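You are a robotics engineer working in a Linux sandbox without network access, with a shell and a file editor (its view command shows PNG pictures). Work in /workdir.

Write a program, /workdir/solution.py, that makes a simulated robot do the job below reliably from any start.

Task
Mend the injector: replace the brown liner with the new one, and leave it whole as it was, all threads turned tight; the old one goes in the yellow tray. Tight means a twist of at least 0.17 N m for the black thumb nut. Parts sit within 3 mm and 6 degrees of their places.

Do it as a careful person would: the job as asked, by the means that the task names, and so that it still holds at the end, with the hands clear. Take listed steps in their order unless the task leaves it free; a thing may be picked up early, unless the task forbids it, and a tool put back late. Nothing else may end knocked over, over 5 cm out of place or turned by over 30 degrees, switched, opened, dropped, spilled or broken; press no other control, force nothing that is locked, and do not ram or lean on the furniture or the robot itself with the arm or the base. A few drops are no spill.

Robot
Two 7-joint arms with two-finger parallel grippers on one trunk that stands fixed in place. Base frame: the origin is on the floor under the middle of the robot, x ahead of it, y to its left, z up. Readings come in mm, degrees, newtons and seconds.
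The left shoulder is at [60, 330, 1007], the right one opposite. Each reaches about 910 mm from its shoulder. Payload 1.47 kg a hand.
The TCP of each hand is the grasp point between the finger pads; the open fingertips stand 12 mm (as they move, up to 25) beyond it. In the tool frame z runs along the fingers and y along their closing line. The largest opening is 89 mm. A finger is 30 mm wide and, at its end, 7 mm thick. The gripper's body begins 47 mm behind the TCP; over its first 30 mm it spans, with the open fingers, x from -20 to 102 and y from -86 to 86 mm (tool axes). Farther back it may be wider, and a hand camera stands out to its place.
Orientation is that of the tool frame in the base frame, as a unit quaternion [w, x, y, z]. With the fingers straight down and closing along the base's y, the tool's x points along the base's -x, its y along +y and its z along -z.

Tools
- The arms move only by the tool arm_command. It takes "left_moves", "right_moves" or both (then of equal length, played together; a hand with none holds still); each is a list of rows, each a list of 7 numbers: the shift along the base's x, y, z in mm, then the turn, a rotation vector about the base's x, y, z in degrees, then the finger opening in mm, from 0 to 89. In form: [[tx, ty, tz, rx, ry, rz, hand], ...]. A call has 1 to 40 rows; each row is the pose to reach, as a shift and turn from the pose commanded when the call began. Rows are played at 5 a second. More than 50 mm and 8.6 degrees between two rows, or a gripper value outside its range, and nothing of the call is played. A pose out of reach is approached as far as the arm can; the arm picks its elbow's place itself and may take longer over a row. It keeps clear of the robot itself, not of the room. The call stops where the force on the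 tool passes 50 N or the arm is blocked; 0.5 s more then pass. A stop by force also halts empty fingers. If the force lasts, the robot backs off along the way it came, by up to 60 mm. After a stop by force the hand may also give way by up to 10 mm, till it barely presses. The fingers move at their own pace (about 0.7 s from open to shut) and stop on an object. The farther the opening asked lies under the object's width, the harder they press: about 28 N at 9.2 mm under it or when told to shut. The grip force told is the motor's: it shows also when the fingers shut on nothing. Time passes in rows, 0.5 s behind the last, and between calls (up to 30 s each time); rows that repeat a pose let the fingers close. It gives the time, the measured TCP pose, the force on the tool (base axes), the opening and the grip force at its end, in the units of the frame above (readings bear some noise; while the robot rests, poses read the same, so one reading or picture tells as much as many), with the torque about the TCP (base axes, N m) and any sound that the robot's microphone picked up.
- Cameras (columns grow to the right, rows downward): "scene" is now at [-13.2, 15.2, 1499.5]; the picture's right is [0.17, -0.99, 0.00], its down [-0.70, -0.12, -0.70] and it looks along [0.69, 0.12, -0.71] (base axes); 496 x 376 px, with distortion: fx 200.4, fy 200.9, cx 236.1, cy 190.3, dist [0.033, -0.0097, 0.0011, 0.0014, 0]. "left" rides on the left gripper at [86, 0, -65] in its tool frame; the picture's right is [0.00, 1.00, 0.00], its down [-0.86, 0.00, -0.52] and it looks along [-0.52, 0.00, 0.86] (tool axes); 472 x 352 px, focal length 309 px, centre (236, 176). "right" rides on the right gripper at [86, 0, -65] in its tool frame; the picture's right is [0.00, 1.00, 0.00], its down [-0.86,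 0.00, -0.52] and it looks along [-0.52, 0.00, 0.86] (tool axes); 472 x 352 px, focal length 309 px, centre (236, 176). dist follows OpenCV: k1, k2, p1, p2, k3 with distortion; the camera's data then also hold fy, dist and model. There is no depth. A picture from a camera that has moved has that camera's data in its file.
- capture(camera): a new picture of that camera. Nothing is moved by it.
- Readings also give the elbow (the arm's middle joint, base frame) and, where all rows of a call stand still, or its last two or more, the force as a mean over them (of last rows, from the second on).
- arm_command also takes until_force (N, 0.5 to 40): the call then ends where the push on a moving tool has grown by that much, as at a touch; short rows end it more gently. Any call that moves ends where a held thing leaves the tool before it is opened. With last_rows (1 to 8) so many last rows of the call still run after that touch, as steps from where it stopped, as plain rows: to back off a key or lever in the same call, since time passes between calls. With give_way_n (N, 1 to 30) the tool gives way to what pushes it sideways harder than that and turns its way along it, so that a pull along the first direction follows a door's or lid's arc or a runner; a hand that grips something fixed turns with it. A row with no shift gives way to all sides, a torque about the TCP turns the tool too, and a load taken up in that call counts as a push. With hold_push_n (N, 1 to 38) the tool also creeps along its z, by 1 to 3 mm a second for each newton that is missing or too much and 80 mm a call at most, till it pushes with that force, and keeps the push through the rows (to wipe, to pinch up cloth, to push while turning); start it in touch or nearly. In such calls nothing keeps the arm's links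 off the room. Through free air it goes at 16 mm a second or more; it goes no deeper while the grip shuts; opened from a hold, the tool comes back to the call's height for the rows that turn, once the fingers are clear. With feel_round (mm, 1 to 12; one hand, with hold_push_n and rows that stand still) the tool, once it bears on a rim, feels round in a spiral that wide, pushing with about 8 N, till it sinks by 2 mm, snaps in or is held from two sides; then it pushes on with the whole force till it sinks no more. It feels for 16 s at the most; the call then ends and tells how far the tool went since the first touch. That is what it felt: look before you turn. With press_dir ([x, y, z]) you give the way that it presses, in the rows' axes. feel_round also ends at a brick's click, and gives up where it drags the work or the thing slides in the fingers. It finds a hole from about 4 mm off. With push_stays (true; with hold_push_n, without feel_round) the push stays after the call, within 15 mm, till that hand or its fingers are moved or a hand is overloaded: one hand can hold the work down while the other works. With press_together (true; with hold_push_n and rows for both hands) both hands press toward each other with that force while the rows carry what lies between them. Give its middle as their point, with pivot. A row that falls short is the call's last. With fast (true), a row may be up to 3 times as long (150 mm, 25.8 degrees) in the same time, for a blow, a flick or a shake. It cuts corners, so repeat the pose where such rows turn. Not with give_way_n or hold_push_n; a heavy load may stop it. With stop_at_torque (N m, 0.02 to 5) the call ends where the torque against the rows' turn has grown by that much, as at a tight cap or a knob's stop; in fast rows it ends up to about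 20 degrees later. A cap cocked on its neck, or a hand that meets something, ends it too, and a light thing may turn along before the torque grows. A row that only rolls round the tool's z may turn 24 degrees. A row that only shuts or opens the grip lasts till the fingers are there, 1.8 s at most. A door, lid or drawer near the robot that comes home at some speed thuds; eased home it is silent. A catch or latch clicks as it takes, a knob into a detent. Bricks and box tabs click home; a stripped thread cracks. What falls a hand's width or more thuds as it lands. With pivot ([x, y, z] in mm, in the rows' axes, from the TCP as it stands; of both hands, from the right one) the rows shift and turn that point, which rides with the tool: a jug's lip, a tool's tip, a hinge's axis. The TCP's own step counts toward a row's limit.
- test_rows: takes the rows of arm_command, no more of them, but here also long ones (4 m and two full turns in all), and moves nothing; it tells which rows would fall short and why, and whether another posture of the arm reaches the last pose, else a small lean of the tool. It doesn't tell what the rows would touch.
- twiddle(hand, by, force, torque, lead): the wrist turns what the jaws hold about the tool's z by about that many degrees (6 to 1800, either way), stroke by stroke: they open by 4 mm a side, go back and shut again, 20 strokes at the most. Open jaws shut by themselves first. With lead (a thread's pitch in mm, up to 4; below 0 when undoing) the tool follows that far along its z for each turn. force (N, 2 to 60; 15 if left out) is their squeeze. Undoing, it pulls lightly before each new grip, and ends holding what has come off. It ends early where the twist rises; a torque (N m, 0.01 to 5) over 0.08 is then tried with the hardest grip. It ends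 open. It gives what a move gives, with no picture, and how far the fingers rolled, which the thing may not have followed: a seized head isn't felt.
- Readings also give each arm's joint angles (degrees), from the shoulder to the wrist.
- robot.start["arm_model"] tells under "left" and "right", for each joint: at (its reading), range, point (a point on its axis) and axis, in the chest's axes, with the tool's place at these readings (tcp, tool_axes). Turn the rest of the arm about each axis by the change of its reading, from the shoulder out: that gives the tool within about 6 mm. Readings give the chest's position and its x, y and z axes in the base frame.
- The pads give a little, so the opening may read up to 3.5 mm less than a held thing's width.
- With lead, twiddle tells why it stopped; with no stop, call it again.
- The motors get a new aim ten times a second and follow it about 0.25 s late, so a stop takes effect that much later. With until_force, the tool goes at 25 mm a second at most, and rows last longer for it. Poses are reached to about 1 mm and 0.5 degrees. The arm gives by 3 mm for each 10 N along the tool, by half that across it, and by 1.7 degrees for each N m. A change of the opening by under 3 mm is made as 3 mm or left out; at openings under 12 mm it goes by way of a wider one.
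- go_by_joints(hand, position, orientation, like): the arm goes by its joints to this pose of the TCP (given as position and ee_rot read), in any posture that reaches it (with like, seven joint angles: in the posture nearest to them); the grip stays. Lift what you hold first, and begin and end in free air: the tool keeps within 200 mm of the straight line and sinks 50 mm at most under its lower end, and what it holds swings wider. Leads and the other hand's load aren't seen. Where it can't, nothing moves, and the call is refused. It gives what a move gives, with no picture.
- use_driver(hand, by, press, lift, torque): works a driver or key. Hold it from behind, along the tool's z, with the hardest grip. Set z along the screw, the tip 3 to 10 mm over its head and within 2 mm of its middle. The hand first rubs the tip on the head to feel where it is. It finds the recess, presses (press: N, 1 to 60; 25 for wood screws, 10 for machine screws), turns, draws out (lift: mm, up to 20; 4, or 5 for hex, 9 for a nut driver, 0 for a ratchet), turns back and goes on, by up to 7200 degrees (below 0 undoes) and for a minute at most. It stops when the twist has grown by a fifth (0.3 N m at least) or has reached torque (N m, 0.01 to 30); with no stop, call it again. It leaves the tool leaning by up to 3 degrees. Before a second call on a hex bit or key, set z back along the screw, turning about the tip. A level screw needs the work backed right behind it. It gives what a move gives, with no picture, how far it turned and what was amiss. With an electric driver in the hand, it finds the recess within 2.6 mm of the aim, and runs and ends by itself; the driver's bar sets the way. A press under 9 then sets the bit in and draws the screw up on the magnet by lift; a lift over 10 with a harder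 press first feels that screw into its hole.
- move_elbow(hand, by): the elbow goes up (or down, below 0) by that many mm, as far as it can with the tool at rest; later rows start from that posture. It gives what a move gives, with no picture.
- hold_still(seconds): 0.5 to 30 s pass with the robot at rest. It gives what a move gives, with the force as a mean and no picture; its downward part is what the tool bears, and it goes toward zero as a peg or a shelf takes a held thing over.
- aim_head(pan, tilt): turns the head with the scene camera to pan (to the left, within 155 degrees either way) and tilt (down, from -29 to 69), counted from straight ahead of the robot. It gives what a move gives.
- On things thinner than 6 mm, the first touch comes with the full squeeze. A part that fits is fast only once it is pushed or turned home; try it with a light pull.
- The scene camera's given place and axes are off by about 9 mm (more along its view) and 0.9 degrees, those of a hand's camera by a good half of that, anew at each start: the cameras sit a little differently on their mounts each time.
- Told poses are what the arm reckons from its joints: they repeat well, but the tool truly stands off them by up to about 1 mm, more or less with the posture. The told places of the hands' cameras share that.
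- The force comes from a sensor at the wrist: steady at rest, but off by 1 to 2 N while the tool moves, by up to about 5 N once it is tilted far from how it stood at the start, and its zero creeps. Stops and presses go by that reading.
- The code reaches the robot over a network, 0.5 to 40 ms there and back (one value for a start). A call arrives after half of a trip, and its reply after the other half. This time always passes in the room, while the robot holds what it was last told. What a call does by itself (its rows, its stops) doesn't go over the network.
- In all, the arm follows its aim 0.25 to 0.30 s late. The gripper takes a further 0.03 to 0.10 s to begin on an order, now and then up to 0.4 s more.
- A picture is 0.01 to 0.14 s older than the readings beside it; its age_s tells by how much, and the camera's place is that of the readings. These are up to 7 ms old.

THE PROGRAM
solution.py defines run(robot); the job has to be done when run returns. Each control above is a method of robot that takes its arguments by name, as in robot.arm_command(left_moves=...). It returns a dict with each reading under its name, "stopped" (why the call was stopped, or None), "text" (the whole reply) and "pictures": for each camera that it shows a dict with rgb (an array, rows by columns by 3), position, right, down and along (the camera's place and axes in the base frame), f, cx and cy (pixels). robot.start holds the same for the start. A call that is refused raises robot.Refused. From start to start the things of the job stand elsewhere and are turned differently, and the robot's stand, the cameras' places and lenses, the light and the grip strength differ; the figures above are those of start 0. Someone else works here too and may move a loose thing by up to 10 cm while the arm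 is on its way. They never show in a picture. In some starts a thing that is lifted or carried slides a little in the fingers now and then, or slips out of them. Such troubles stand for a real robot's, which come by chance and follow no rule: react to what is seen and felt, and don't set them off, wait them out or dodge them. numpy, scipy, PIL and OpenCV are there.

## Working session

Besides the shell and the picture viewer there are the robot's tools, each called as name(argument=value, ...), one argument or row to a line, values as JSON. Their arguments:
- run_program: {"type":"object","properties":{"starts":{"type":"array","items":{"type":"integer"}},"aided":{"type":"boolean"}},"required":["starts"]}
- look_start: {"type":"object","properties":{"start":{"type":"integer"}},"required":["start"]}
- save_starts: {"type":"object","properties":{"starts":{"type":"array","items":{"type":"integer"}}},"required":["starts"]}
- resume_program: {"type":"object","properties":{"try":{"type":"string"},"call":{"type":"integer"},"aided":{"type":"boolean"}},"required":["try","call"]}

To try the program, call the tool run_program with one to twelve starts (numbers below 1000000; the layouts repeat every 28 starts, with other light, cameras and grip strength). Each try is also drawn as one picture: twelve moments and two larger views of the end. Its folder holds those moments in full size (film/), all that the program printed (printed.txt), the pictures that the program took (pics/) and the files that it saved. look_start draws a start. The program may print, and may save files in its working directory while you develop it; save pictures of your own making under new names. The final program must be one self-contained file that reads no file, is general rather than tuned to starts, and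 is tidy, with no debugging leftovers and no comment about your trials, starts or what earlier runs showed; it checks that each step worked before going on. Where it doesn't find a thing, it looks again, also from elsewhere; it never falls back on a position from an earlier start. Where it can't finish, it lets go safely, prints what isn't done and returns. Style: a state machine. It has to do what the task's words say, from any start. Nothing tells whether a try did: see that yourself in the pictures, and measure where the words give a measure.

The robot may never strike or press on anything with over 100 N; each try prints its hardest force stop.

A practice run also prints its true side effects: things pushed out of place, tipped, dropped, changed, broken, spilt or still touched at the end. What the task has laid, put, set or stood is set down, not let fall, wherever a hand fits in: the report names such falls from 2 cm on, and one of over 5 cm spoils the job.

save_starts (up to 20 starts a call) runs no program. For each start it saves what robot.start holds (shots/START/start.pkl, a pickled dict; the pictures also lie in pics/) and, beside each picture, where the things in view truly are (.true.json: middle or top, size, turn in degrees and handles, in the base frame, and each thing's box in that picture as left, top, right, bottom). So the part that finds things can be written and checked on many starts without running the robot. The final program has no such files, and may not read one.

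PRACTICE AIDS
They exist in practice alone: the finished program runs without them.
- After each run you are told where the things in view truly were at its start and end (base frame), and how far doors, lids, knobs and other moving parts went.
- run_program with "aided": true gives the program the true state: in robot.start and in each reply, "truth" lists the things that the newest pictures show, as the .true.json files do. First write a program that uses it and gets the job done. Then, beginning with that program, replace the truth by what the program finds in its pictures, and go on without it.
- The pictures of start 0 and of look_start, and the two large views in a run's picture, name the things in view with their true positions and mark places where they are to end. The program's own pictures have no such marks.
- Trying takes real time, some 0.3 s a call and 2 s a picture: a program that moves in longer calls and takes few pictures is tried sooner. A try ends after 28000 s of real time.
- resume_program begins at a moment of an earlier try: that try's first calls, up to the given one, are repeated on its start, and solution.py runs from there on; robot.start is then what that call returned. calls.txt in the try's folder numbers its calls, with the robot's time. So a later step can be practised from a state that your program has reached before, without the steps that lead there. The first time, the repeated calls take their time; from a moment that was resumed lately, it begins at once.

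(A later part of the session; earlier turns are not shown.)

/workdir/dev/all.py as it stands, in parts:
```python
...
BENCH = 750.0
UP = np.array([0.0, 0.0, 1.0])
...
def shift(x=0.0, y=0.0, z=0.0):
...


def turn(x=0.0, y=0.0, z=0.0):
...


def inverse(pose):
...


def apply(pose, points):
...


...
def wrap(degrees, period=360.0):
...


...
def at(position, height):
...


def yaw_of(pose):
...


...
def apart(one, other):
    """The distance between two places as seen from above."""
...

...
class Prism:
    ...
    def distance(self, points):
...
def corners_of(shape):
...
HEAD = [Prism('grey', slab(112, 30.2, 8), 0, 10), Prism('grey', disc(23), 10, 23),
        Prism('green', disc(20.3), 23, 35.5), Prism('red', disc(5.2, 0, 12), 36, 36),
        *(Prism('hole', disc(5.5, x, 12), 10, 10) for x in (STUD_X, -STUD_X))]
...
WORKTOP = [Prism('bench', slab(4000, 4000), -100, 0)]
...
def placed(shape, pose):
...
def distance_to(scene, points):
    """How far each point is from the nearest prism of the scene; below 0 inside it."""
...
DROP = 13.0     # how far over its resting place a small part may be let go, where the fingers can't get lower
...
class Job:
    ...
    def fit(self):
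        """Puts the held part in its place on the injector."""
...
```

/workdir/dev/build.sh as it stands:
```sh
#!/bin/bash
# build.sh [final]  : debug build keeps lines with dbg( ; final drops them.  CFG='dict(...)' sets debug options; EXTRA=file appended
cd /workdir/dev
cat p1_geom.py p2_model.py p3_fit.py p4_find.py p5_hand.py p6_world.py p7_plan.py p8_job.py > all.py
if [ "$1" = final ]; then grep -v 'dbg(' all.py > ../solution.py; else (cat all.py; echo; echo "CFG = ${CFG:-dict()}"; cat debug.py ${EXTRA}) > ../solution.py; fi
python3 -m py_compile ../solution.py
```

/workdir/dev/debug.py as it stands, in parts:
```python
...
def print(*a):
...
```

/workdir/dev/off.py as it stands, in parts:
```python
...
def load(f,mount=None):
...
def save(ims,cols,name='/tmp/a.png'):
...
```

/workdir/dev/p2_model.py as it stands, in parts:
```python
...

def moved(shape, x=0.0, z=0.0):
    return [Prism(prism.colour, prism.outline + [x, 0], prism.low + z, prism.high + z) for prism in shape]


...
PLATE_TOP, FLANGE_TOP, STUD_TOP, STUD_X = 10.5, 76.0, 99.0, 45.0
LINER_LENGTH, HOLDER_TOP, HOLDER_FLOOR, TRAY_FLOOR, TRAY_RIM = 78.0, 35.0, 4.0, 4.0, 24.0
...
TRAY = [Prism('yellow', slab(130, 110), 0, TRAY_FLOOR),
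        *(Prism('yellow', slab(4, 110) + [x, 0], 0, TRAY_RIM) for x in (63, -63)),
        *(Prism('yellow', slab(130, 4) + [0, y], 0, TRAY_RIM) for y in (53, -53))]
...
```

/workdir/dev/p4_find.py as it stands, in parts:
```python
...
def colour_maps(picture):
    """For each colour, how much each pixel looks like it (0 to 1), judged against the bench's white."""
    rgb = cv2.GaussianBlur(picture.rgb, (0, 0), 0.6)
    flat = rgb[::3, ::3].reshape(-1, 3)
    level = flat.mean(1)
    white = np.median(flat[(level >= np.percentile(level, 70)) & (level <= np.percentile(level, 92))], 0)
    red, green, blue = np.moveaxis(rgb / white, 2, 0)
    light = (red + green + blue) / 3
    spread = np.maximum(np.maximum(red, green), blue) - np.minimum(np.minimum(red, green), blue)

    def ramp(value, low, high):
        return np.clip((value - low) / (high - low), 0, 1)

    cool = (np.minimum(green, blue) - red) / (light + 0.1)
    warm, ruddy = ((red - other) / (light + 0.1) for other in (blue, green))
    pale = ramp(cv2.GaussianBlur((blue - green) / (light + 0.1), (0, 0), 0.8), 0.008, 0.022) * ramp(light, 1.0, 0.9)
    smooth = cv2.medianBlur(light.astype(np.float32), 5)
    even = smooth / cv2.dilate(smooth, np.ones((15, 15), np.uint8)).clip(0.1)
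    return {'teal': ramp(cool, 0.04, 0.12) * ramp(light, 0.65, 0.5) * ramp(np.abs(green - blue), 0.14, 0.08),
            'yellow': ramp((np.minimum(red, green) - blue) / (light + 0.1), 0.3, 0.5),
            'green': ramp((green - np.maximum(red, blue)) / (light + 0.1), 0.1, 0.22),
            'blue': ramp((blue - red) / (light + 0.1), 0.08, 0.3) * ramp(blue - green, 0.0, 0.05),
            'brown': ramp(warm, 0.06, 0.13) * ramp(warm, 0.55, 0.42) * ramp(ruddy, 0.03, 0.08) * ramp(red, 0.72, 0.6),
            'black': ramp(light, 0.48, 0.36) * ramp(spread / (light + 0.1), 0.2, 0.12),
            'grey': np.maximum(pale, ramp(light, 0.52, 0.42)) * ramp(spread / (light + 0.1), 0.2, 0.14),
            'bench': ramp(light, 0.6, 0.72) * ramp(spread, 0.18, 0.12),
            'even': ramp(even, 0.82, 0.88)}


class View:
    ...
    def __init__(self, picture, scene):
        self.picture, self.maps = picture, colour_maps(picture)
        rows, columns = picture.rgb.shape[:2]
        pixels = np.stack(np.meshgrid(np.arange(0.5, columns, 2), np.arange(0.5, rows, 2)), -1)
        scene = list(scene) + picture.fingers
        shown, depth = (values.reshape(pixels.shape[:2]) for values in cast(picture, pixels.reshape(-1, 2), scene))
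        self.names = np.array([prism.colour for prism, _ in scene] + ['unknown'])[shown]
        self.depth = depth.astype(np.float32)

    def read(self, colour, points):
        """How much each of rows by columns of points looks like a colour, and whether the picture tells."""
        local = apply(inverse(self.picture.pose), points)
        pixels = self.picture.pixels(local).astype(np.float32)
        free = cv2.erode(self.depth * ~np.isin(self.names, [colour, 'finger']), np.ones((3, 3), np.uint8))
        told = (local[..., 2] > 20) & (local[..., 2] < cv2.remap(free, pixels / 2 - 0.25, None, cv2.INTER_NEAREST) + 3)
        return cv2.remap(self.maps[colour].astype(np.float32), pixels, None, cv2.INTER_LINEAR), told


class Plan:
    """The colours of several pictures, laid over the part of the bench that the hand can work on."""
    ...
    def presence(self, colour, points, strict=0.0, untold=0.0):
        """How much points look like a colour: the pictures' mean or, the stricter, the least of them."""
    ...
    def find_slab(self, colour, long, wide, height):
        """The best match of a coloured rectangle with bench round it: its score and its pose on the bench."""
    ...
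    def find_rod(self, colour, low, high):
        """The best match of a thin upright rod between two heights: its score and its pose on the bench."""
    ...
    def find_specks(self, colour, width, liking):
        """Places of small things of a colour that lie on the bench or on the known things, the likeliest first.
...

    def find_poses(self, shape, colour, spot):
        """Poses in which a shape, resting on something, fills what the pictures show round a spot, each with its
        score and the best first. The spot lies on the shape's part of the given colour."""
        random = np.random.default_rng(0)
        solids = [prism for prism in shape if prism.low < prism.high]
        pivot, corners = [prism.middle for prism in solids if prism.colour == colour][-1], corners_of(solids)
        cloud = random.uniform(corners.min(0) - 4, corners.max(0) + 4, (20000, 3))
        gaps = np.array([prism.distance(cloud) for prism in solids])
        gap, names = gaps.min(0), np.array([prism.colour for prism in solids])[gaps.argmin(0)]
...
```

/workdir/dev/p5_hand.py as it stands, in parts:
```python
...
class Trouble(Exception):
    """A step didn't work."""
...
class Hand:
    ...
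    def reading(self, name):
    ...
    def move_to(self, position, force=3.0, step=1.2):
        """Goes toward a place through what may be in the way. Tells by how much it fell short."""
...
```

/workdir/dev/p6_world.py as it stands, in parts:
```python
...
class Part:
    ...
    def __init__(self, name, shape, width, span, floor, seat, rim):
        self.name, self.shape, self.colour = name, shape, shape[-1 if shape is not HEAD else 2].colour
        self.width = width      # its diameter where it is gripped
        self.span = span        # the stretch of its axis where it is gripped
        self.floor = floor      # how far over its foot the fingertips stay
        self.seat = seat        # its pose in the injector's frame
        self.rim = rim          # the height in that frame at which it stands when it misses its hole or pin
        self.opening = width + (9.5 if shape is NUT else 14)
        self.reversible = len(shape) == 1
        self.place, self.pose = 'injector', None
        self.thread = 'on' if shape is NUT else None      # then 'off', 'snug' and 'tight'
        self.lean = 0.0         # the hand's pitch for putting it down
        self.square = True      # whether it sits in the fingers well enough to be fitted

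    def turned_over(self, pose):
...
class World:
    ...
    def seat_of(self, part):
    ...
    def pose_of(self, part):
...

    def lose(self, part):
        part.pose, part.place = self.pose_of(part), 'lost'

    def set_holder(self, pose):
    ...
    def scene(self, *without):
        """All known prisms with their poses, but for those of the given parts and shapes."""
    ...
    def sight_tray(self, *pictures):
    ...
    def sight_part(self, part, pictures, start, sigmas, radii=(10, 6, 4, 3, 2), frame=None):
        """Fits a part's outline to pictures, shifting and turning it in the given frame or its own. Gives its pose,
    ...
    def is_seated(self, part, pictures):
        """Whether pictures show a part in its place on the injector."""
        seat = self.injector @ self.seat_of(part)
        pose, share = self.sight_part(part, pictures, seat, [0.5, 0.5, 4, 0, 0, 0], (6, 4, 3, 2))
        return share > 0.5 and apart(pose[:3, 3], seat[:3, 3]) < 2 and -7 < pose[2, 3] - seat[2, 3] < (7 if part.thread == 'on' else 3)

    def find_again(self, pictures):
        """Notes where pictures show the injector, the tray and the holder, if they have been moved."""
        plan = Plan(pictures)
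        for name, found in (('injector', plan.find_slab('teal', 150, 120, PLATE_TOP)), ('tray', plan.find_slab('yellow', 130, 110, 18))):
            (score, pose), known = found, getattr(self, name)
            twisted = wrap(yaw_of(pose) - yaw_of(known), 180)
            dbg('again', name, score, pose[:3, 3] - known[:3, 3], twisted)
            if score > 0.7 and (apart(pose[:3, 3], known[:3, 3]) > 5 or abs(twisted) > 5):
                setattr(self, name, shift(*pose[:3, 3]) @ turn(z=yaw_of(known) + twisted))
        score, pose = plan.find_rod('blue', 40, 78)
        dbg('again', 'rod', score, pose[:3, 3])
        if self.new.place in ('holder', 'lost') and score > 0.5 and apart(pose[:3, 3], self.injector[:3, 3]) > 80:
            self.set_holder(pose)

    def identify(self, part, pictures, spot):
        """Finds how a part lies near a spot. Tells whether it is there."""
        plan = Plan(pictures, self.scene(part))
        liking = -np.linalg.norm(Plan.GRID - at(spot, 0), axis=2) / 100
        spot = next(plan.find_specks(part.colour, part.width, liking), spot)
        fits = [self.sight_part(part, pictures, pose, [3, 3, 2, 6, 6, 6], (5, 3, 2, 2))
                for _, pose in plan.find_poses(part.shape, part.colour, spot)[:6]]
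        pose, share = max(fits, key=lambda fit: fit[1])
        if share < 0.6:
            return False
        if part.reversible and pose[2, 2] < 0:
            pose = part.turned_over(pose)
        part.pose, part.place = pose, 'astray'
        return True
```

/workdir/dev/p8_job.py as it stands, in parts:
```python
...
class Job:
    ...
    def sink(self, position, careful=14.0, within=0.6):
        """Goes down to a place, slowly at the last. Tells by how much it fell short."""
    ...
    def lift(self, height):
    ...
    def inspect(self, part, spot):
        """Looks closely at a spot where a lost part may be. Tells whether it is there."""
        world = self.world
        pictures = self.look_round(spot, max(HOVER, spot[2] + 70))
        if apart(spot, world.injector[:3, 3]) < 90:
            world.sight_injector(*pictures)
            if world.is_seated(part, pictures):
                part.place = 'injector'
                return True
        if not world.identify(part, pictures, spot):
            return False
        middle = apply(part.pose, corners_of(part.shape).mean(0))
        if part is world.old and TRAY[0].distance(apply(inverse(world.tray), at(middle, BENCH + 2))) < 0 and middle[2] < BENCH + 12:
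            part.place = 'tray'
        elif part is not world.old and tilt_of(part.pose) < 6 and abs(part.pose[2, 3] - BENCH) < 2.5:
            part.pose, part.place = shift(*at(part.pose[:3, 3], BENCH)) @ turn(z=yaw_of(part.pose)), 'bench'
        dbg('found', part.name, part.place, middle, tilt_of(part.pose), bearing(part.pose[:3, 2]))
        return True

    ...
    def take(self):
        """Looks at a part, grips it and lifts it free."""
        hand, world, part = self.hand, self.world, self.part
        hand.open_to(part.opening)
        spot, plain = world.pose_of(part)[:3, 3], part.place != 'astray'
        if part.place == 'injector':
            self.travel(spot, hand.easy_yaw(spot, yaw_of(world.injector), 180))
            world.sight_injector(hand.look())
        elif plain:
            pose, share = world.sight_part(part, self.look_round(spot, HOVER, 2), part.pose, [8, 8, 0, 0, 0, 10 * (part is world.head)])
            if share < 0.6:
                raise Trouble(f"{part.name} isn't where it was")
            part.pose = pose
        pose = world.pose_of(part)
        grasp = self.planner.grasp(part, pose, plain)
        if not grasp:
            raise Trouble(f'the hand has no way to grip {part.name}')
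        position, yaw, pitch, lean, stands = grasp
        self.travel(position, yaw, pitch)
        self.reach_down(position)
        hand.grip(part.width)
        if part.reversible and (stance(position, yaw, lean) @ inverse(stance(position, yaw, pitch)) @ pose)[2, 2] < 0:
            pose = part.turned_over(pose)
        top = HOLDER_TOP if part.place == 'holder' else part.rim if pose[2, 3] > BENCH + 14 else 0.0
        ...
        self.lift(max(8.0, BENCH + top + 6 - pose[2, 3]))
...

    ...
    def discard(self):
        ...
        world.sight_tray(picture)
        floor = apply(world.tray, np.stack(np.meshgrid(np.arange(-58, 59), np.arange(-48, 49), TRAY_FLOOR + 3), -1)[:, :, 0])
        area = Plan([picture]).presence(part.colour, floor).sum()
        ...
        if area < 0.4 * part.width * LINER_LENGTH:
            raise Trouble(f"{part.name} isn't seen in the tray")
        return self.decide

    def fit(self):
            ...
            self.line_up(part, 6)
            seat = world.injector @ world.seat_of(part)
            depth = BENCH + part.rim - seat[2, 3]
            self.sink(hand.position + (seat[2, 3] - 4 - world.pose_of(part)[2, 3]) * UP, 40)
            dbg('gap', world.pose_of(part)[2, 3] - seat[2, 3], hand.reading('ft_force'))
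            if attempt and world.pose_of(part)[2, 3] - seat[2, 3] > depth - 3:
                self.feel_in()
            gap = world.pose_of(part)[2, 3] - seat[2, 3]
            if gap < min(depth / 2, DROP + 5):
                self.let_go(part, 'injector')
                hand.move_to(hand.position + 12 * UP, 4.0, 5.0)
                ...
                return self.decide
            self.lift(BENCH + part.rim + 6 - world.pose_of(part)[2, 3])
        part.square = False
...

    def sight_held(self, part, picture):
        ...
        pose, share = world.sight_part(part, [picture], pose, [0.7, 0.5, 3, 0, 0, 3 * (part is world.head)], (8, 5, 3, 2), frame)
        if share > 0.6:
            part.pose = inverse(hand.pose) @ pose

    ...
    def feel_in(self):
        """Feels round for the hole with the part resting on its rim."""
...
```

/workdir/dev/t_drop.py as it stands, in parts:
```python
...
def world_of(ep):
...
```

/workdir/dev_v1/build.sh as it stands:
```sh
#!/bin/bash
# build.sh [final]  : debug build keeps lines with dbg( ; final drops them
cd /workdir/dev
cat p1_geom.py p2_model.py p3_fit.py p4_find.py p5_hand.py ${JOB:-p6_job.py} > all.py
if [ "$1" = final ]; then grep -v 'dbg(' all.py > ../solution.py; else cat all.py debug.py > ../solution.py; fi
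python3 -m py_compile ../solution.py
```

```bash
cd /workdir/dev; python3 - <<'EOF'
s=open('p4_find.py').read()
a=s.index("    def find_poses(")
s=s[:a]+'''    def find_poses(self, shape, colour, spot, tilt):
        """The two best poses in which a shape, resting on something, fills what the pictures show round a spot. The
        spot lies on the shape's part of the given colour. The shape has the given tilt or, with None, any."""
        random = np.random.default_rng(0)
        solids = [prism for prism in shape if prism.low < prism.high]
        marked, corners = [prism for prism in solids if prism.colour == colour][-1], corners_of(solids)
        cloud = random.uniform(corners.min(0) - 4, corners.max(0) + 4, (20000, 3))
        gaps = np.array([prism.distance(cloud) for prism in solids])
        gap, names = gaps.min(0), np.array([prism.colour for prism in solids])[gaps.argmin(0)]
        probes = [(name, weight / len(set(names)), cloud[(names == name) & (gap > low) & (gap < high)][:70])
                  for name in sorted(set(names)) for weight, low, high in ((1.0, -2.0, -0.5), (-0.7, 1.5, 4.0))]
        probes.append((colour, 0.3, at(marked.middle, 0) + np.outer([marked.low + 2, marked.high - 2], UP)))
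        near = [item for item in self.scene if distance_to([item], spot) < 90] + placed(WORKTOP, shift(z=BENCH))

        def score(turns, places):
            def lay(points):
                return np.einsum('nij,mj->nmi', turns.as_matrix(), points - marked.middle) + places[:, None]
            fill = sum(weight * self.presence(name, lay(points), 0.5, 0.4).mean(1) for name, weight, points in probes)
            return fill - 0.03 * np.abs(distance_to(near, lay(corners[::2])).min(1))

        count, freedom = (800, np.ones(3)) if tilt is None else (300, UP)
        turns = Rotation.from_rotvec(random.normal(size=(count, 3)) * 3 * freedom) * Rotation.from_euler('x', tilt or 0, degrees=True)
        along = random.uniform(-0.4, 0.4, count) * (marked.high - marked.low)
        places = spot + random.normal(size=(count, 3)) * 3 + turns.apply(np.outer(along, UP))
        scores = score(turns, places)
        for scale, count in zip(np.geomspace(1.2, 0.08, 90), np.geomspace(count, 40, 90).astype(int)):
            best = np.argsort(-scores)[:count]
            turns, places, scores = turns[best], places[best], scores[best]
            steps = random.normal(size=(count, 7)) * scale * random.random((count, 3)).repeat([3, 3, 1], 1)
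            new_turns = Rotation.from_rotvec(0.5 * steps[:, :3] * freedom) * turns
            new_places = places + 7 * steps[:, 3:6] + turns.apply(np.outer(steps[:, 6] * (marked.high - marked.low) / 2, UP))
            new_scores = score(new_turns, new_places)
            better = (new_scores > scores)[:, None]
            turns = Rotation.from_quat(np.where(better, new_turns.as_quat(), turns.as_quat()))
            places, scores = np.where(better, new_places, places), np.maximum(new_scores, scores)
        poses = [shift(*places[k]) @ turn(*turns[k].as_rotvec(degrees=True)) @ shift(*-marked.middle) for k in np.argsort(-scores)]
        return poses[:1] + [pose for pose in poses if abs(pose[:3, 2] @ poses[0][:3, 2]) < 0.9][:1]
'''
s=s.replace('''        self.depth = depth.astype(np.float32)
''','''        self.depth = depth.astype(np.float32)
        self.free = {}
''')
s=s.replace('''        free = cv2.erode(self.depth * ~np.isin(self.names, [colour, 'finger']), np.ones((3, 3), np.uint8))
        told = (local[..., 2] > 20) & (local[..., 2] < cv2.remap(free, pixels / 2 - 0.25, None, cv2.INTER_NEAREST) + 3)
        return cv2.remap(self.maps[colour].astype(np.float32), pixels, None, cv2.INTER_LINEAR), told''','''        if colour not in self.free:
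            self.free[colour] = cv2.erode(self.depth * ~np.isin(self.names, [colour, 'finger']), np.ones((3, 3), np.uint8))
        free = cv2.remap(self.free[colour], pixels / 2 - 0.25, None, cv2.INTER_NEAREST)
        return cv2.remap(self.maps[colour], pixels, None, cv2.INTER_LINEAR), (local[..., 2] > 20) & (local[..., 2] < free + 3)''')
s=s.replace("return np.clip((value - low) / (high - low), 0, 1)","return np.clip((value - low) / (high - low), 0, 1).astype(np.float32)")
open('p4_find.py','w').write(s)
s=open('p6_world.py').read()
a=s.index("        fits = [self.sight_part(part, pictures, pose, [3, 3, 2, 6, 6, 6]"); b=s.index("        if part.reversible and pose[2, 2] < 0:")
s=s[:a]+'''        fits = []
        for tilt in (*part.tilts, None):
            for pose in plan.find_poses(part.shape, part.colour, spot, tilt):
                for yaw in np.arange(0, 180, 12) if part is self.head and tilt in (0, 180) else [0]:
                    frame, free = shift(*apply(pose, part.middle)), 6 * (tilt is None)
                    start = frame @ turn(z=yaw) @ inverse(frame) @ pose
                    fitted, share = self.sight_part(part, pictures, start, [3, 3, 2, free, free, 6], (6, 3, 2, 2), frame)
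                    fits.append((share - 0.06 * (tilt is None), fitted))
        share, pose = max(fits, key=lambda fit: fit[0])
        if share < part.least_share:
            return False
'''+s[b:]
s=s.replace('''        self.reversible = len(shape) == 1
''','''        self.reversible = len(shape) == 1
        self.middle = (corners_of(shape).min(0) + corners_of(shape).max(0)) / 2
        self.tilts = (0, 90) if self.reversible else (0, 101, 180) if shape is HEAD else (0, 90, 180)     # at which it rests
        self.least_share = 0.45 if shape is HEAD else 0.6       # of its outline that shows where it is
''')
open('p6_world.py','w').write(s)
EOF
export OMP_NUM_THREADS=1 OPENBLAS_NUM_THREADS=1; python3 t_ident.py close $(seq 0 2 52) > /tmp/c.txt & python3 t_ident.py close $(seq 1 2 52) > /tmp/o.txt; wait; cat /tmp/c.txt /tmp/o.txt | grep -v SEATED | sort -k1.3n | cut -c1-130
```

```text
   0 first z 760.0 tilt 0  -> t0 e0.9 | (t0 e1 0.93) (t180 e6 0.90) (t63 e4 0.51) (t73 e4 0.46) 6s
   1 first z 772.0 tilt 0 ns0.18 -> t0 e0.4 | (t0 e0 0.64) (t180 e6 0.63) (t92 e4 0.42) (t107 e4 0.41) 8s
   2 secon z 762.0 tilt 90  -> t90 e0.8 | (t90 e1 0.85) (t90 e1 0.84) (t0 e6 0.56) (t180 e2 0.55) 4s
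XX 3 first z 760.0 tilt 0  -> t180 e6.2 | (t6 e1 0.95) (t180 e6 0.95) (t0 e0 0.94) (t39 e3 0.54) 6s
XX 4 secon z 760.0 tilt 180  -> t0 e6.4 | (t177 e0 0.98) (t0 e6 0.98) (t180 e0 0.97) (t90 e4 0.50) 4s
   5 first z 760.0 tilt 180  -> t180 e0.4 | (t180 e0 1.00) (t0 e6 0.99) (t177 e0 0.98) (t90 e2 0.51) 5s
XX 7 first z 772.0 tilt 180 ns0.14 -> t0 e5.7 | (t0 e6 0.79) (t180 e1 0.79) (t151 e1 0.50) (t90 e3 0.42) 8s
   8 secon z 760.0 tilt 180  -> t180 e0.8 | (t180 e1 1.00) (t0 e6 1.00) (t177 e1 0.99) (t90 e3 0.49) 5s
   9 first z 760.0 tilt 0  -> t0 e1.0 | (t0 e1 0.93) (t180 e6 0.92) (t3 e1 0.91) (t65 e3 0.54) 5s
XX 11 first z 760.0 tilt 180  -> t0 e7.0 | (t0 e7 0.92) (t180 e2 0.90) (t90 e3 0.48) (t59 e4 0.46) 7s
XX 12 secon z 772.0 tilt 180 ns0.08 -> t0 e6.3 | (t174 e0 0.79) (t0 e6 0.79) (t180 e1 0.78) (t52 e3 0.46) 7s
   13 head z 768.0 tilt 0  -> t0 e0.7 | (t0 e1 0.61) (t0 e1 0.60) (t0 e1 0.25) (t0 e1 0.23) 12s
   14 seal  z 766.0 tilt 0 ns0.08 -> t0 e0.4 | (t0 e0 0.73) (t9 e1 0.66) (t79 e1 0.50) (t90 e2 0.44) 4s
   15 brown z 753.0 tilt 90  -> t90 e0.6 | (t90 e1 0.98) (t90 e1 0.91) (t0 e50 0.19) 3s
   16 new l z 753.0 tilt 90  -> t90 e0.4 | (t90 e0 1.00) (t90 e0 1.00) (t0 e51 0.13) 3s
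   17 head z 768.0 tilt 0  -> t0 e0.9 | (t0 e1 0.76) (t0 e1 0.76) (t0 e1 0.76) (t9 e2 0.36) 11s
   18 seal  z 754.0 tilt 0  -> t0 e1.1 | (t0 e1 1.00) (t3 e1 1.00) (t6 e1 0.99) (t90 e2 0.57) 4s
   19 brown z 753.0 tilt 90  -> t90 e1.2 | (t90 e1 0.99) (t90 e1 0.99) (t0 e37 0.43) 3s
   21 head z 768.0 tilt 0  -> t0 e0.3 | (t0 e0 0.85) (t0 e0 0.85) (t0 e0 0.85) (t0 e0 0.29) 10s
   22 seal  z 766.0 tilt 0 ns0.09 -> t0 e0.8 | (t0 e1 0.79) (t88 e1 0.52) (t90 e1 0.44) (t90 e1 0.42) 4s
   23 brown z 753.0 tilt 90  -> t90 e0.7 | (t90 e1 1.00) (t90 e1 1.00) (t0 e43 0.29) 3s
   24 new l z 753.0 tilt 90  -> t90 e0.5 | (t90 e0 1.00) (t90 e0 1.00) (t0 e51 0.19) 3s
   25 head z 768.0 tilt 0  -> t0 e0.2 | (t0 e0 0.75) (t0 e0 0.74) (t0 e0 0.74) (t0 e0 0.28) 11s
   26 seal  z 765.0 tilt 0  -> t0 e1.2 | (t0 e1 0.98) (t59 e1 0.77) (t24 e2 0.71) (t90 e3 0.50) 4s
   27 brown z 753.0 tilt 90 ns0.19 -> t90 e0.3 | (t90 e0 0.99) (t90 e0 0.99) (t88 e38 0.62) (t0 e51 0.19) 4s
   29 head z 768.0 tilt 0  -> t0 e0.7 | (t0 e1 0.71) (t0 e1 0.71) (t0 e1 0.64) (t0 e1 0.33) 11s
   30 seal  z 754.0 tilt 0  -> t0 e1.0 | (t0 e1 1.00) (t1 e1 1.00) (t77 e1 0.62) (t90 e2 0.54) 3s
   31 brown z 753.0 tilt 90 ns0.28 -> t90 e0.7 | (t90 e1 1.00) (t90 e1 1.00) (t0 e38 0.26) 4s
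   32 new l z 829.0 tilt 90 ns0.11 -> t90 e0.5 | (t90 e0 0.88) (t90 e1 0.87) (t0 e50 0.39) 3s
   33 head z 768.0 tilt 0  -> t0 e0.4 | (t0 e0 0.73) (t0 e0 0.73) (t13 e4 0.29) (t0 e0 0.28) 12s
   34 seal  z 754.0 tilt 0  -> t0 e0.6 | (t0 e1 1.00) (t1 e1 1.00) (t90 e1 0.59) (t90 e1 0.57) 3s
XX 35 brown z 757.0 tilt 90  -> t88 e57.7 | (t88 e58 0.85) (t90 e38 0.63) (t90 e55 0.63) (t90 e59 0.45) 3s
   36 new l z 765.0 tilt 90 ns0.16 -> t90 e1.1 | (t90 e1 0.94) (t90 e1 0.93) (t0 e49 0.16) 4s
   37 head z 768.0 tilt 0  -> t0 e0.7 | (t0 e1 0.60) (t0 e1 0.44) (t0 e1 0.25) (t0 e1 0.22) 13s
   38 seal  z 754.0 tilt 0  -> t0 e0.5 | (t0 e1 0.96) (t3 e1 0.95) (t90 e2 0.62) (t90 e1 0.53) 3s
   39 brown z 753.0 tilt 90  -> t90 e0.9 | (t90 e1 1.00) (t90 e1 1.00) (t0 e52 0.19) 3s
   41 head z 768.0 tilt 0  -> t0 e0.8 | (t0 e1 0.79) (t0 e1 0.79) (t0 e1 0.79) (t0 e1 0.28) 12s
   42 seal  z 758.0 tilt 90  -> t90 e0.9 | (t90 e1 1.00) (t90 e1 1.00) (t0 e2 0.62) 3s
   43 brown z 753.0 tilt 90  -> t90 e0.6 | (t90 e1 0.98) (t90 e1 0.98) (t90 e44 0.54) (t0 e40 0.25) 4s
   44 new l z 801.0 tilt 0 ns0.27 -> t0 e1.2 | (t0 e1 0.89) (t0 e1 0.87) (t90 e51 0.22) (t90 e50 0.20) 4s
   45 head z 763.0 tilt 100  -> t101 e1.7 | (t101 e2 0.57) (t119 e11 0.23) (t180 e18 0.17) (t148 e13 0.16) 13s
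   46 seal  z 754.0 tilt 0  -> t0 e1.0 | (t0 e1 1.00) (t4 e1 1.00) (t6 e1 0.99) (t90 e2 0.57) 3s
   47 brown z 753.0 tilt 90  -> t90 e0.8 | (t90 e1 1.00) (t90 e1 1.00) (t0 e52 0.32) 4s
   49 head z 768.0 tilt 0  -> t0 e0.5 | (t0 e0 0.69) (t0 e0 0.69) (t0 e0 0.69) (t180 e6 0.25) 12s
   50 seal  z 754.0 tilt 0  -> t0 e1.0 | (t0 e1 0.99) (t0 e1 0.99) (t89 e2 0.60) (t90 e2 0.60) 4s
   51 brown z 753.0 tilt 90  -> t90 e1.3 | (t90 e1 0.98) (t90 e1 0.98) (t0 e52 0.22) 3s
```

```bash
cd /workdir/dev; python3 - <<'EOF'
s=open('p6_world.py').read()
a=s.index("    def find_again(")
s=s[:a]+'''    def find_again(self, pictures):
        """Notes where pictures show the injector, the tray and the holder, which may have been moved."""
        plan = Plan(pictures)
        for name, sight, (score, pose) in (('injector', self.sight_injector, plan.find_slab('teal', 150, 120, PLATE_TOP)),
                                           ('tray', self.sight_tray, plan.find_slab('yellow', 130, 110, 18))):
            known = getattr(self, name)
            dbg('again', name, score, pose[:3, 3] - known[:3, 3], wrap(yaw_of(pose) - yaw_of(known), 180))
            if score > 0.55:
                setattr(self, name, shift(*pose[:3, 3]) @ turn(z=yaw_of(known) + wrap(yaw_of(pose) - yaw_of(known), 180)))
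                try:
                    sight(*pictures)
                except Trouble:
                    setattr(self, name, known)
        score, pose = plan.find_rod('blue', 40, 78)
        dbg('again', 'rod', score, pose[:3, 3])
        if self.new.place in ('holder', 'lost') and score > 0.45 and apart(pose[:3, 3], self.injector[:3, 3]) > 80:
            self.set_holder(pose)

    def lies_in_tray(self, part, pictures):
        """Whether pictures show most of a liner on the tray's floor."""
        floor = apply(self.tray, np.stack(np.meshgrid(np.arange(-60, 61), np.arange(-50, 51), TRAY_FLOOR + 3), -1)[:, :, 0])
        area = Plan(pictures).presence(part.colour, floor).sum()
        dbg('area', area)
        return area > 0.25 * part.width * LINER_LENGTH

    def identify(self, part, pictures, spot):
        """Finds how a part lies near a spot: at one of the tilts at which it rests, or leaning on something. Tells
        whether it is there."""
        plan = Plan(pictures, self.scene(part))
        liking = -np.linalg.norm(Plan.GRID - at(spot, 0), axis=2) / 100
        spot = next(plan.find_specks(part.colour, part.width, liking), spot)
        ground, fits = plan.scene + placed(WORKTOP, shift(z=BENCH)), []
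        for tilt in (*part.tilts, None):
            for pose in plan.find_poses(part.shape, part.colour, spot, tilt):
                frame, free = shift(*apply(pose, part.middle)), 6 * (tilt is None)
                for yaw in np.arange(0, 180, 12) if part is self.head and tilt in (0, 180) else [0]:
                    start = frame @ turn(z=yaw) @ inverse(frame) @ pose
                    fitted, share = self.sight_part(part, pictures, start, [3, 3, 2, free, free, 6], (6, 3, 2, 2), frame)
                    gap = distance_to(ground, apply(fitted, surface_of(part.shape))).min()
                    fill = plan.presence(part.colour, apply(fitted, part.core)[None], untold=0.5).mean()
                    dbg('fit', tilt, share, gap, fill)
                    fits.append((share - 0.01 * free - 0.04 * max(abs(gap) - 1.5, 0) - max(0.5 - fill, 0), fitted))
        merit, pose = max(fits, key=lambda fit: fit[0])
        if merit < part.least_share - 0.1:
            return False
        if part.reversible and pose[2, 2] < 0:
            pose = part.turned_over(pose)
        part.pose, part.place = pose, 'astray'
        return True
'''
s=s.replace('''        self.name, self.shape, self.colour = name, shape, shape[-1 if shape is not HEAD else 2].colour
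''','''        marked = shape[2 if shape is HEAD else -1]
        self.name, self.shape, self.colour = name, shape, marked.colour
        self.core = np.outer(np.linspace(marked.low + 2, marked.high - 2, 12), UP)      # its axis where it has that colour
''')
open('p6_world.py','w').write(s)
s=open('p2_model.py').read()
s=s.replace('''def moved(shape''','''def surface_of(shape):
    """The shape's corners and points on its upright edges."""
    return np.vstack([np.linspace(*np.split(prism.corners(), 2), int((prism.high - prism.low) / 4) + 2).reshape(-1, 3) for prism in shape])


def moved(shape''')
open('p2_model.py','w').write(s)
s=open('p8_job.py').read()
a=s.index("        floor = apply(world.tray"); b=s.index("""            raise Trouble(f"{part.name} isn't seen in the tray")""")
s=s[:a]+"        if not world.lies_in_tray(part, [picture]):\n"+s[b:]
s=s.replace('''        if not world.identify(part, pictures, spot):
            return False
        middle = apply(part.pose, corners_of(part.shape).mean(0))
        if part is world.old and TRAY[0].distance(apply(inverse(world.tray), at(middle, BENCH + 2))) < 0 and middle[2] < BENCH + 12:
            part.place = 'tray'
        elif part''','''        if part is world.old and apart(spot, world.tray[:3, 3]) < 80 and world.lies_in_tray(part, pictures):
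            part.place = 'tray'
            return True
        if not world.identify(part, pictures, spot):
            return False
        if part''').replace("part.place, middle, tilt_of","part.place, apply(part.pose, part.middle), tilt_of")
s=s.replace("            if share < 0.6:\n                raise Trouble(f\"{part.name} isn't where it was\")","            if share < part.least_share:\n                raise Trouble(f\"{part.name} isn't where it was\")")
s=s.replace("        if share > 0.6:\n            part.pose = inverse(hand.pose)","        if share > part.least_share:\n            part.pose = inverse(hand.pose)")
open('p8_job.py','w').write(s)
EOF
sed -i 's/share > 0.5 and apart(pose/share > part.least_share - 0.1 and apart(pose/' p6_world.py
export OMP_NUM_THREADS=1 OPENBLAS_NUM_THREADS=1; python3 t_ident.py close $(seq 0 2 52) > /tmp/c.txt & python3 t_ident.py close $(seq 1 2 52) > /tmp/o.txt; wait; cat /tmp/c.txt /tmp/o.txt | grep -v SEATED | grep XX | cut -c1-130
cat > /tmp/t.py <<'EOF'
__name__='x'
exec(open('/workdir/dev/t_drop.py').read())
def dbg(*a):
    if a[0]=='area': print(round(a[1]),end=' ')
for run in sorted(glob.glob('/workdir/runs/017_start*')):
    for f in sorted(glob.glob(run+'/v*.pkl')):
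        d=pickle.load(open(f,'rb'))
        if d['state']=='discard':
            w=world_of(d); p=load(f); w.sight_tray(p); w.lies_in_tray(w.old,[p])
    print()
eps=pickle.load(open('/workdir/tmp/eps.pkl','rb'))
for i in (35,43):
    w=world_of(eps[i]); ps=[load(f) for f in eps[i]['close']]; w.lies_in_tray(w.old,ps); w.find_again([load(f) for f in eps[i]['high']]); w.lies_in_tray(w.old,ps)
EOF
python3 /tmp/t.py
```

```text
XX 35 brown z 757.0 tilt 90  -> t88 e57.7 | (t88 e58 0.85) (t90 e38 0.63) (t90 e55 0.63) (t90 e59 0.45) 3s
686 495 140 
516 461 171 
782 658 149 
736 634 152 
480 498 133 
604 428 141 
561 517 122 
435 395 167 
206 206 1 8 
```

```bash
cd /workdir/dev; cat > /tmp/t.py <<'EOF'
__name__='x'
exec(open('/workdir/dev/t_drop.py').read())
ims=[]
for run in sorted(glob.glob('/workdir/runs/017_start*'))[:6]:
    fs=[f for f in sorted(glob.glob(run+'/v*.pkl')) if pickle.load(open(f,'rb'))['state']=='discard']
    p=load(fs[-1]); m=colour_maps(p)
    ims+=[p.rgb.astype('u1'),(np.dstack([m['brown'],m['yellow'],m['black']])*255).astype('u1')]
save([cv2.resize(i,None,fx=0.7,fy=0.7,interpolation=cv2.INTER_AREA) for i in ims],4)
EOF
python3 /tmp/t.py
```

```text
(no output)
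```

View /tmp/a.png

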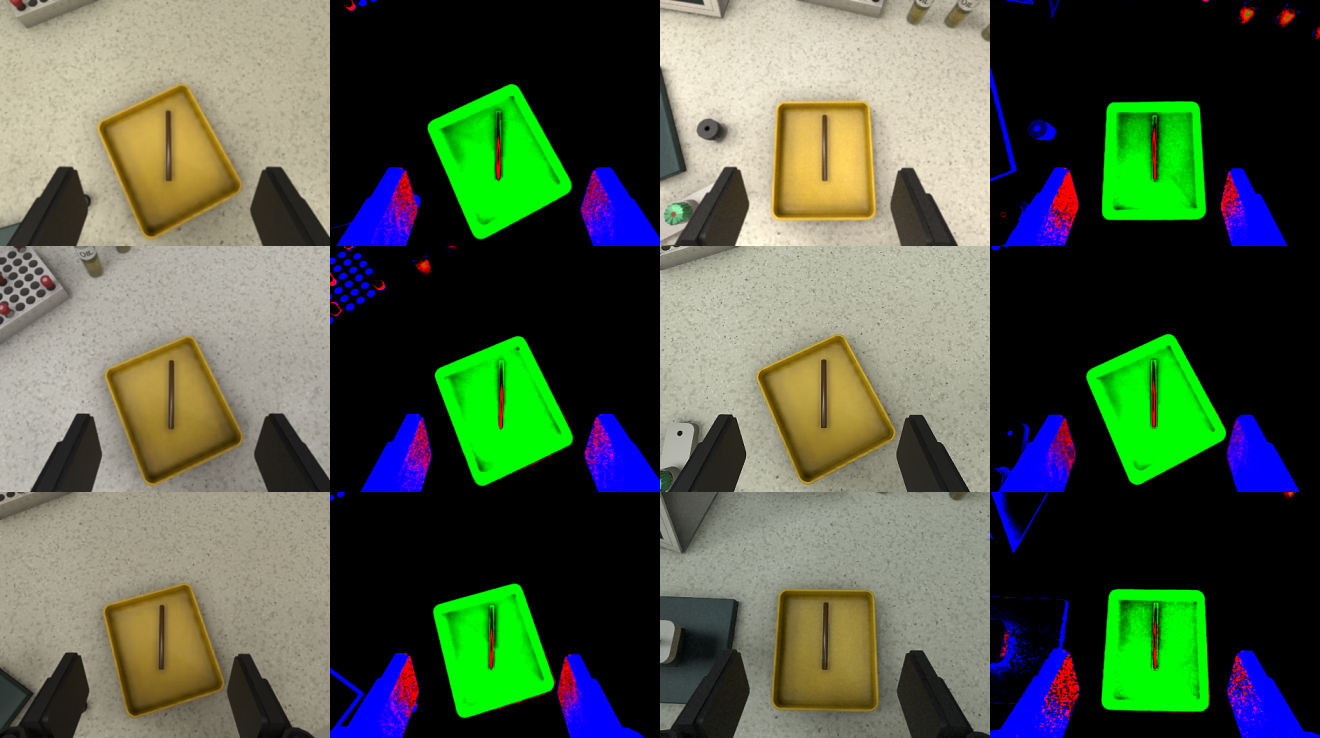

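```bash
cd /workdir/dev; sed -i 's/ramp(warm, 0.55, 0.42)/ramp(warm, 0.74, 0.62)/' p4_find.py; cat > /tmp/t.py <<'EOF'
__name__='x'
exec(open('/workdir/dev/t_drop.py').read())
def dbg(*a):
    if a[0]=='area': print(round(a[1]),end=' ')
for run in sorted(glob.glob('/workdir/runs/017_start*')):
    f=[f for f in sorted(glob.glob(run+'/v*.pkl')) if pickle.load(open(f,'rb'))['state']=='discard'][-1]
    d=pickle.load(open(f,'rb')); w=world_of(d); p=load(f); w.sight_tray(p); w.lies_in_tray(w.old,[p])
print()
eps=pickle.load(open('/workdir/tmp/eps.pkl','rb'))
for i in (35,43,15,19,23,27,31,39,47,51):
    w=world_of(eps[i]); ps=[load(f) for f in eps[i]['close']]; hs=[load(f) for f in eps[i]['high']];  w.find_again(hs); w.lies_in_tray(w.old,ps);w.lies_in_tray(w.old,hs); print(end='| ')
EOF
python3 /tmp/t.py; echo; python3 t_specks.py 15 19 23 27 31 35 39 43 47 51;  python3 t_ident.py close 35 43
```

```text
531 406 638 476 461 449 388 512 
660 548 | 347 32 | 1 60 | 17 41 | 50 89 | 24 12 | 10 1 | 19 11 | 6 9 | 12 29 | 
15 brown went 63 z 753.0 tilt 90 | * d34 dz0 s0.88 | * d24 dz0 s0.90 |   d313 dz51 s0.76 |   d92 dz4 s0.49 1.3s
19 brown went 74 z 753.0 tilt 90 | * d30 dz0 s0.94 | * d25 dz0 s0.94 |   d360 dz0 s0.98 |   d374 dz0 s0.98 1.2s
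23 brown went 71 z 753.0 tilt 90 | * d30 dz0 s0.91 | * d21 dz0 s0.90 |   d356 dz0 s0.98 |   d346 dz0 s0.98 1.2s
27 brown went 65 z 753.0 tilt 90 | * d29 dz0 s0.93 | * d26 dz0 s0.91 |   d276 dz39 s0.88 |   d297 dz39 s0.86 1.2s
31 brown went 100 z 753.0 tilt 90 | * d17 dz0 s0.91 | * d33 dz0 s0.84 |   d280 dz51 s0.83 |   d115 dz6 s0.46 1.1s
35 brown went 18 z 757.0 tilt 90 | * d23 dz0 s0.89 |   d313 dz-4 s0.99 |   d264 dz35 s0.90 |   d319 dz9 s0.94 1.2s
39 brown went 67 z 753.0 tilt 90 | * d31 dz0 s0.86 | * d33 dz0 s0.83 |   d373 dz29 s0.89 |   d371 dz29 s0.84 1.1s
43 brown went 46 z 753.0 tilt 90 | * d29 dz0 s0.91 | * d32 dz0 s0.89 |   d292 dz0 s0.98 |   d290 dz0 s0.97 1.2s
47 brown went 31 z 753.0 tilt 90 | * d15 dz0 s0.92 | * d32 dz0 s0.90 |   d336 dz6 s0.97 |   d283 dz21 s0.93 1.3s
51 brown went 98 z 753.0 tilt 90 | * d25 dz0 s0.85 | * d34 dz0 s0.79 |   d453 dz13 s0.97 |   d404 dz13 s0.91 1.2s
XX 35 brown z 757.0 tilt 90  -> t90 e6.9 | (t90 e7 0.94) (t90 e7 0.92) (t89 e49 0.50) (t90 e49 0.41) 3s
   43 brown z 753.0 tilt 90  -> t90 e0.6 | (t90 e1 0.98) (t90 e1 0.98) (t0 e42 0.28) 3s
```

```bash
cd /workdir/dev; python3 - <<'EOF'
s=open('p6_world.py').read()
s=s.replace("area = Plan(pictures).presence(part.colour, floor).sum()","area = Plan(pictures, placed(TRAY, self.tray)).presence(part.colour, floor, 0.5).sum()").replace("area > 0.25 * part","area > 0.3 * part")
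open('p6_world.py','w').write(s)
s=open('p8_job.py').read()
s=s.replace("if part is world.old and apart(spot, world.tray[:3, 3]) < 80 and world.lies_in_tray(part, pictures):",
"over_tray = distance_to(placed(TRAY, world.tray), at(spot, BENCH + 2)) < 0\n        if part is world.old and over_tray and world.lies_in_tray(part, pictures):")
# push on once the part has entered
s=s.replace("""            dbg('gap', world.pose_of(part)[2, 3] - seat[2, 3], hand.reading('ft_force'))
            if attempt and world.pose_of(part)[2, 3] - seat[2, 3] > depth - 3:
                self.feel_in()
            gap = world.pose_of(part)[2, 3] - seat[2, 3]
            if gap < min(depth / 2, DROP + 5):
""","""            dbg('gap', world.gap_under(part), hand.reading('ft_force'))
            if attempt and world.gap_under(part) > depth - 3:
                self.feel_in()
            if 2.5 < world.gap_under(part) < depth - 3:
                hand.move_to(hand.position - (world.gap_under(part) + 2) * UP, 7.0)
                dbg('pushed', world.gap_under(part), hand.reading('ft_force'))
            if world.gap_under(part) < min(depth / 2, DROP + 5):
""")
s=s.replace("""            seat = world.injector @ world.seat_of(part)
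            depth = BENCH + part.rim - seat[2, 3]
            self.sink(hand.position + (seat[2, 3] - 4 - world.pose_of(part)[2, 3]) * UP, 40)
""","""            self.sink(hand.position - (world.gap_under(part) + 4) * UP, 40)
""")
s=s.replace("""        hand, world, part = self.hand, self.world, self.part
        for attempt in range(4):
            self.line_up""","""        hand, world, part = self.hand, self.world, self.part
        depth = part.rim - world.seat_of(part)[2, 3]
        for attempt in range(4):
            self.line_up""")
s=s.replace("self.lift(BENCH + part.rim + 6 - world.pose_of(part)[2, 3])","self.lift(depth + 6 - world.gap_under(part))")
open('p8_job.py','w').write(s)
s=open('p6_world.py').read()
s=s.replace('''    def lose(self''','''    def gap_under(self, part):
        """How far a part is over its seat."""
        return self.pose_of(part)[2, 3] - BENCH - self.seat_of(part)[2, 3]

    def lose(self''')
open('p6_world.py','w').write(s)
EOF
python3 /tmp/t.py; echo; CFG="dict(random=2, salt=1)" ./build.sh
```

```text
531 406 638 475 461 449 387 512 
437 418 | 234 16 | 1 52 | 14 27 | 34 59 | 21 12 | 12 0 | 0 13 | 6 8 | 0 25 | 
```

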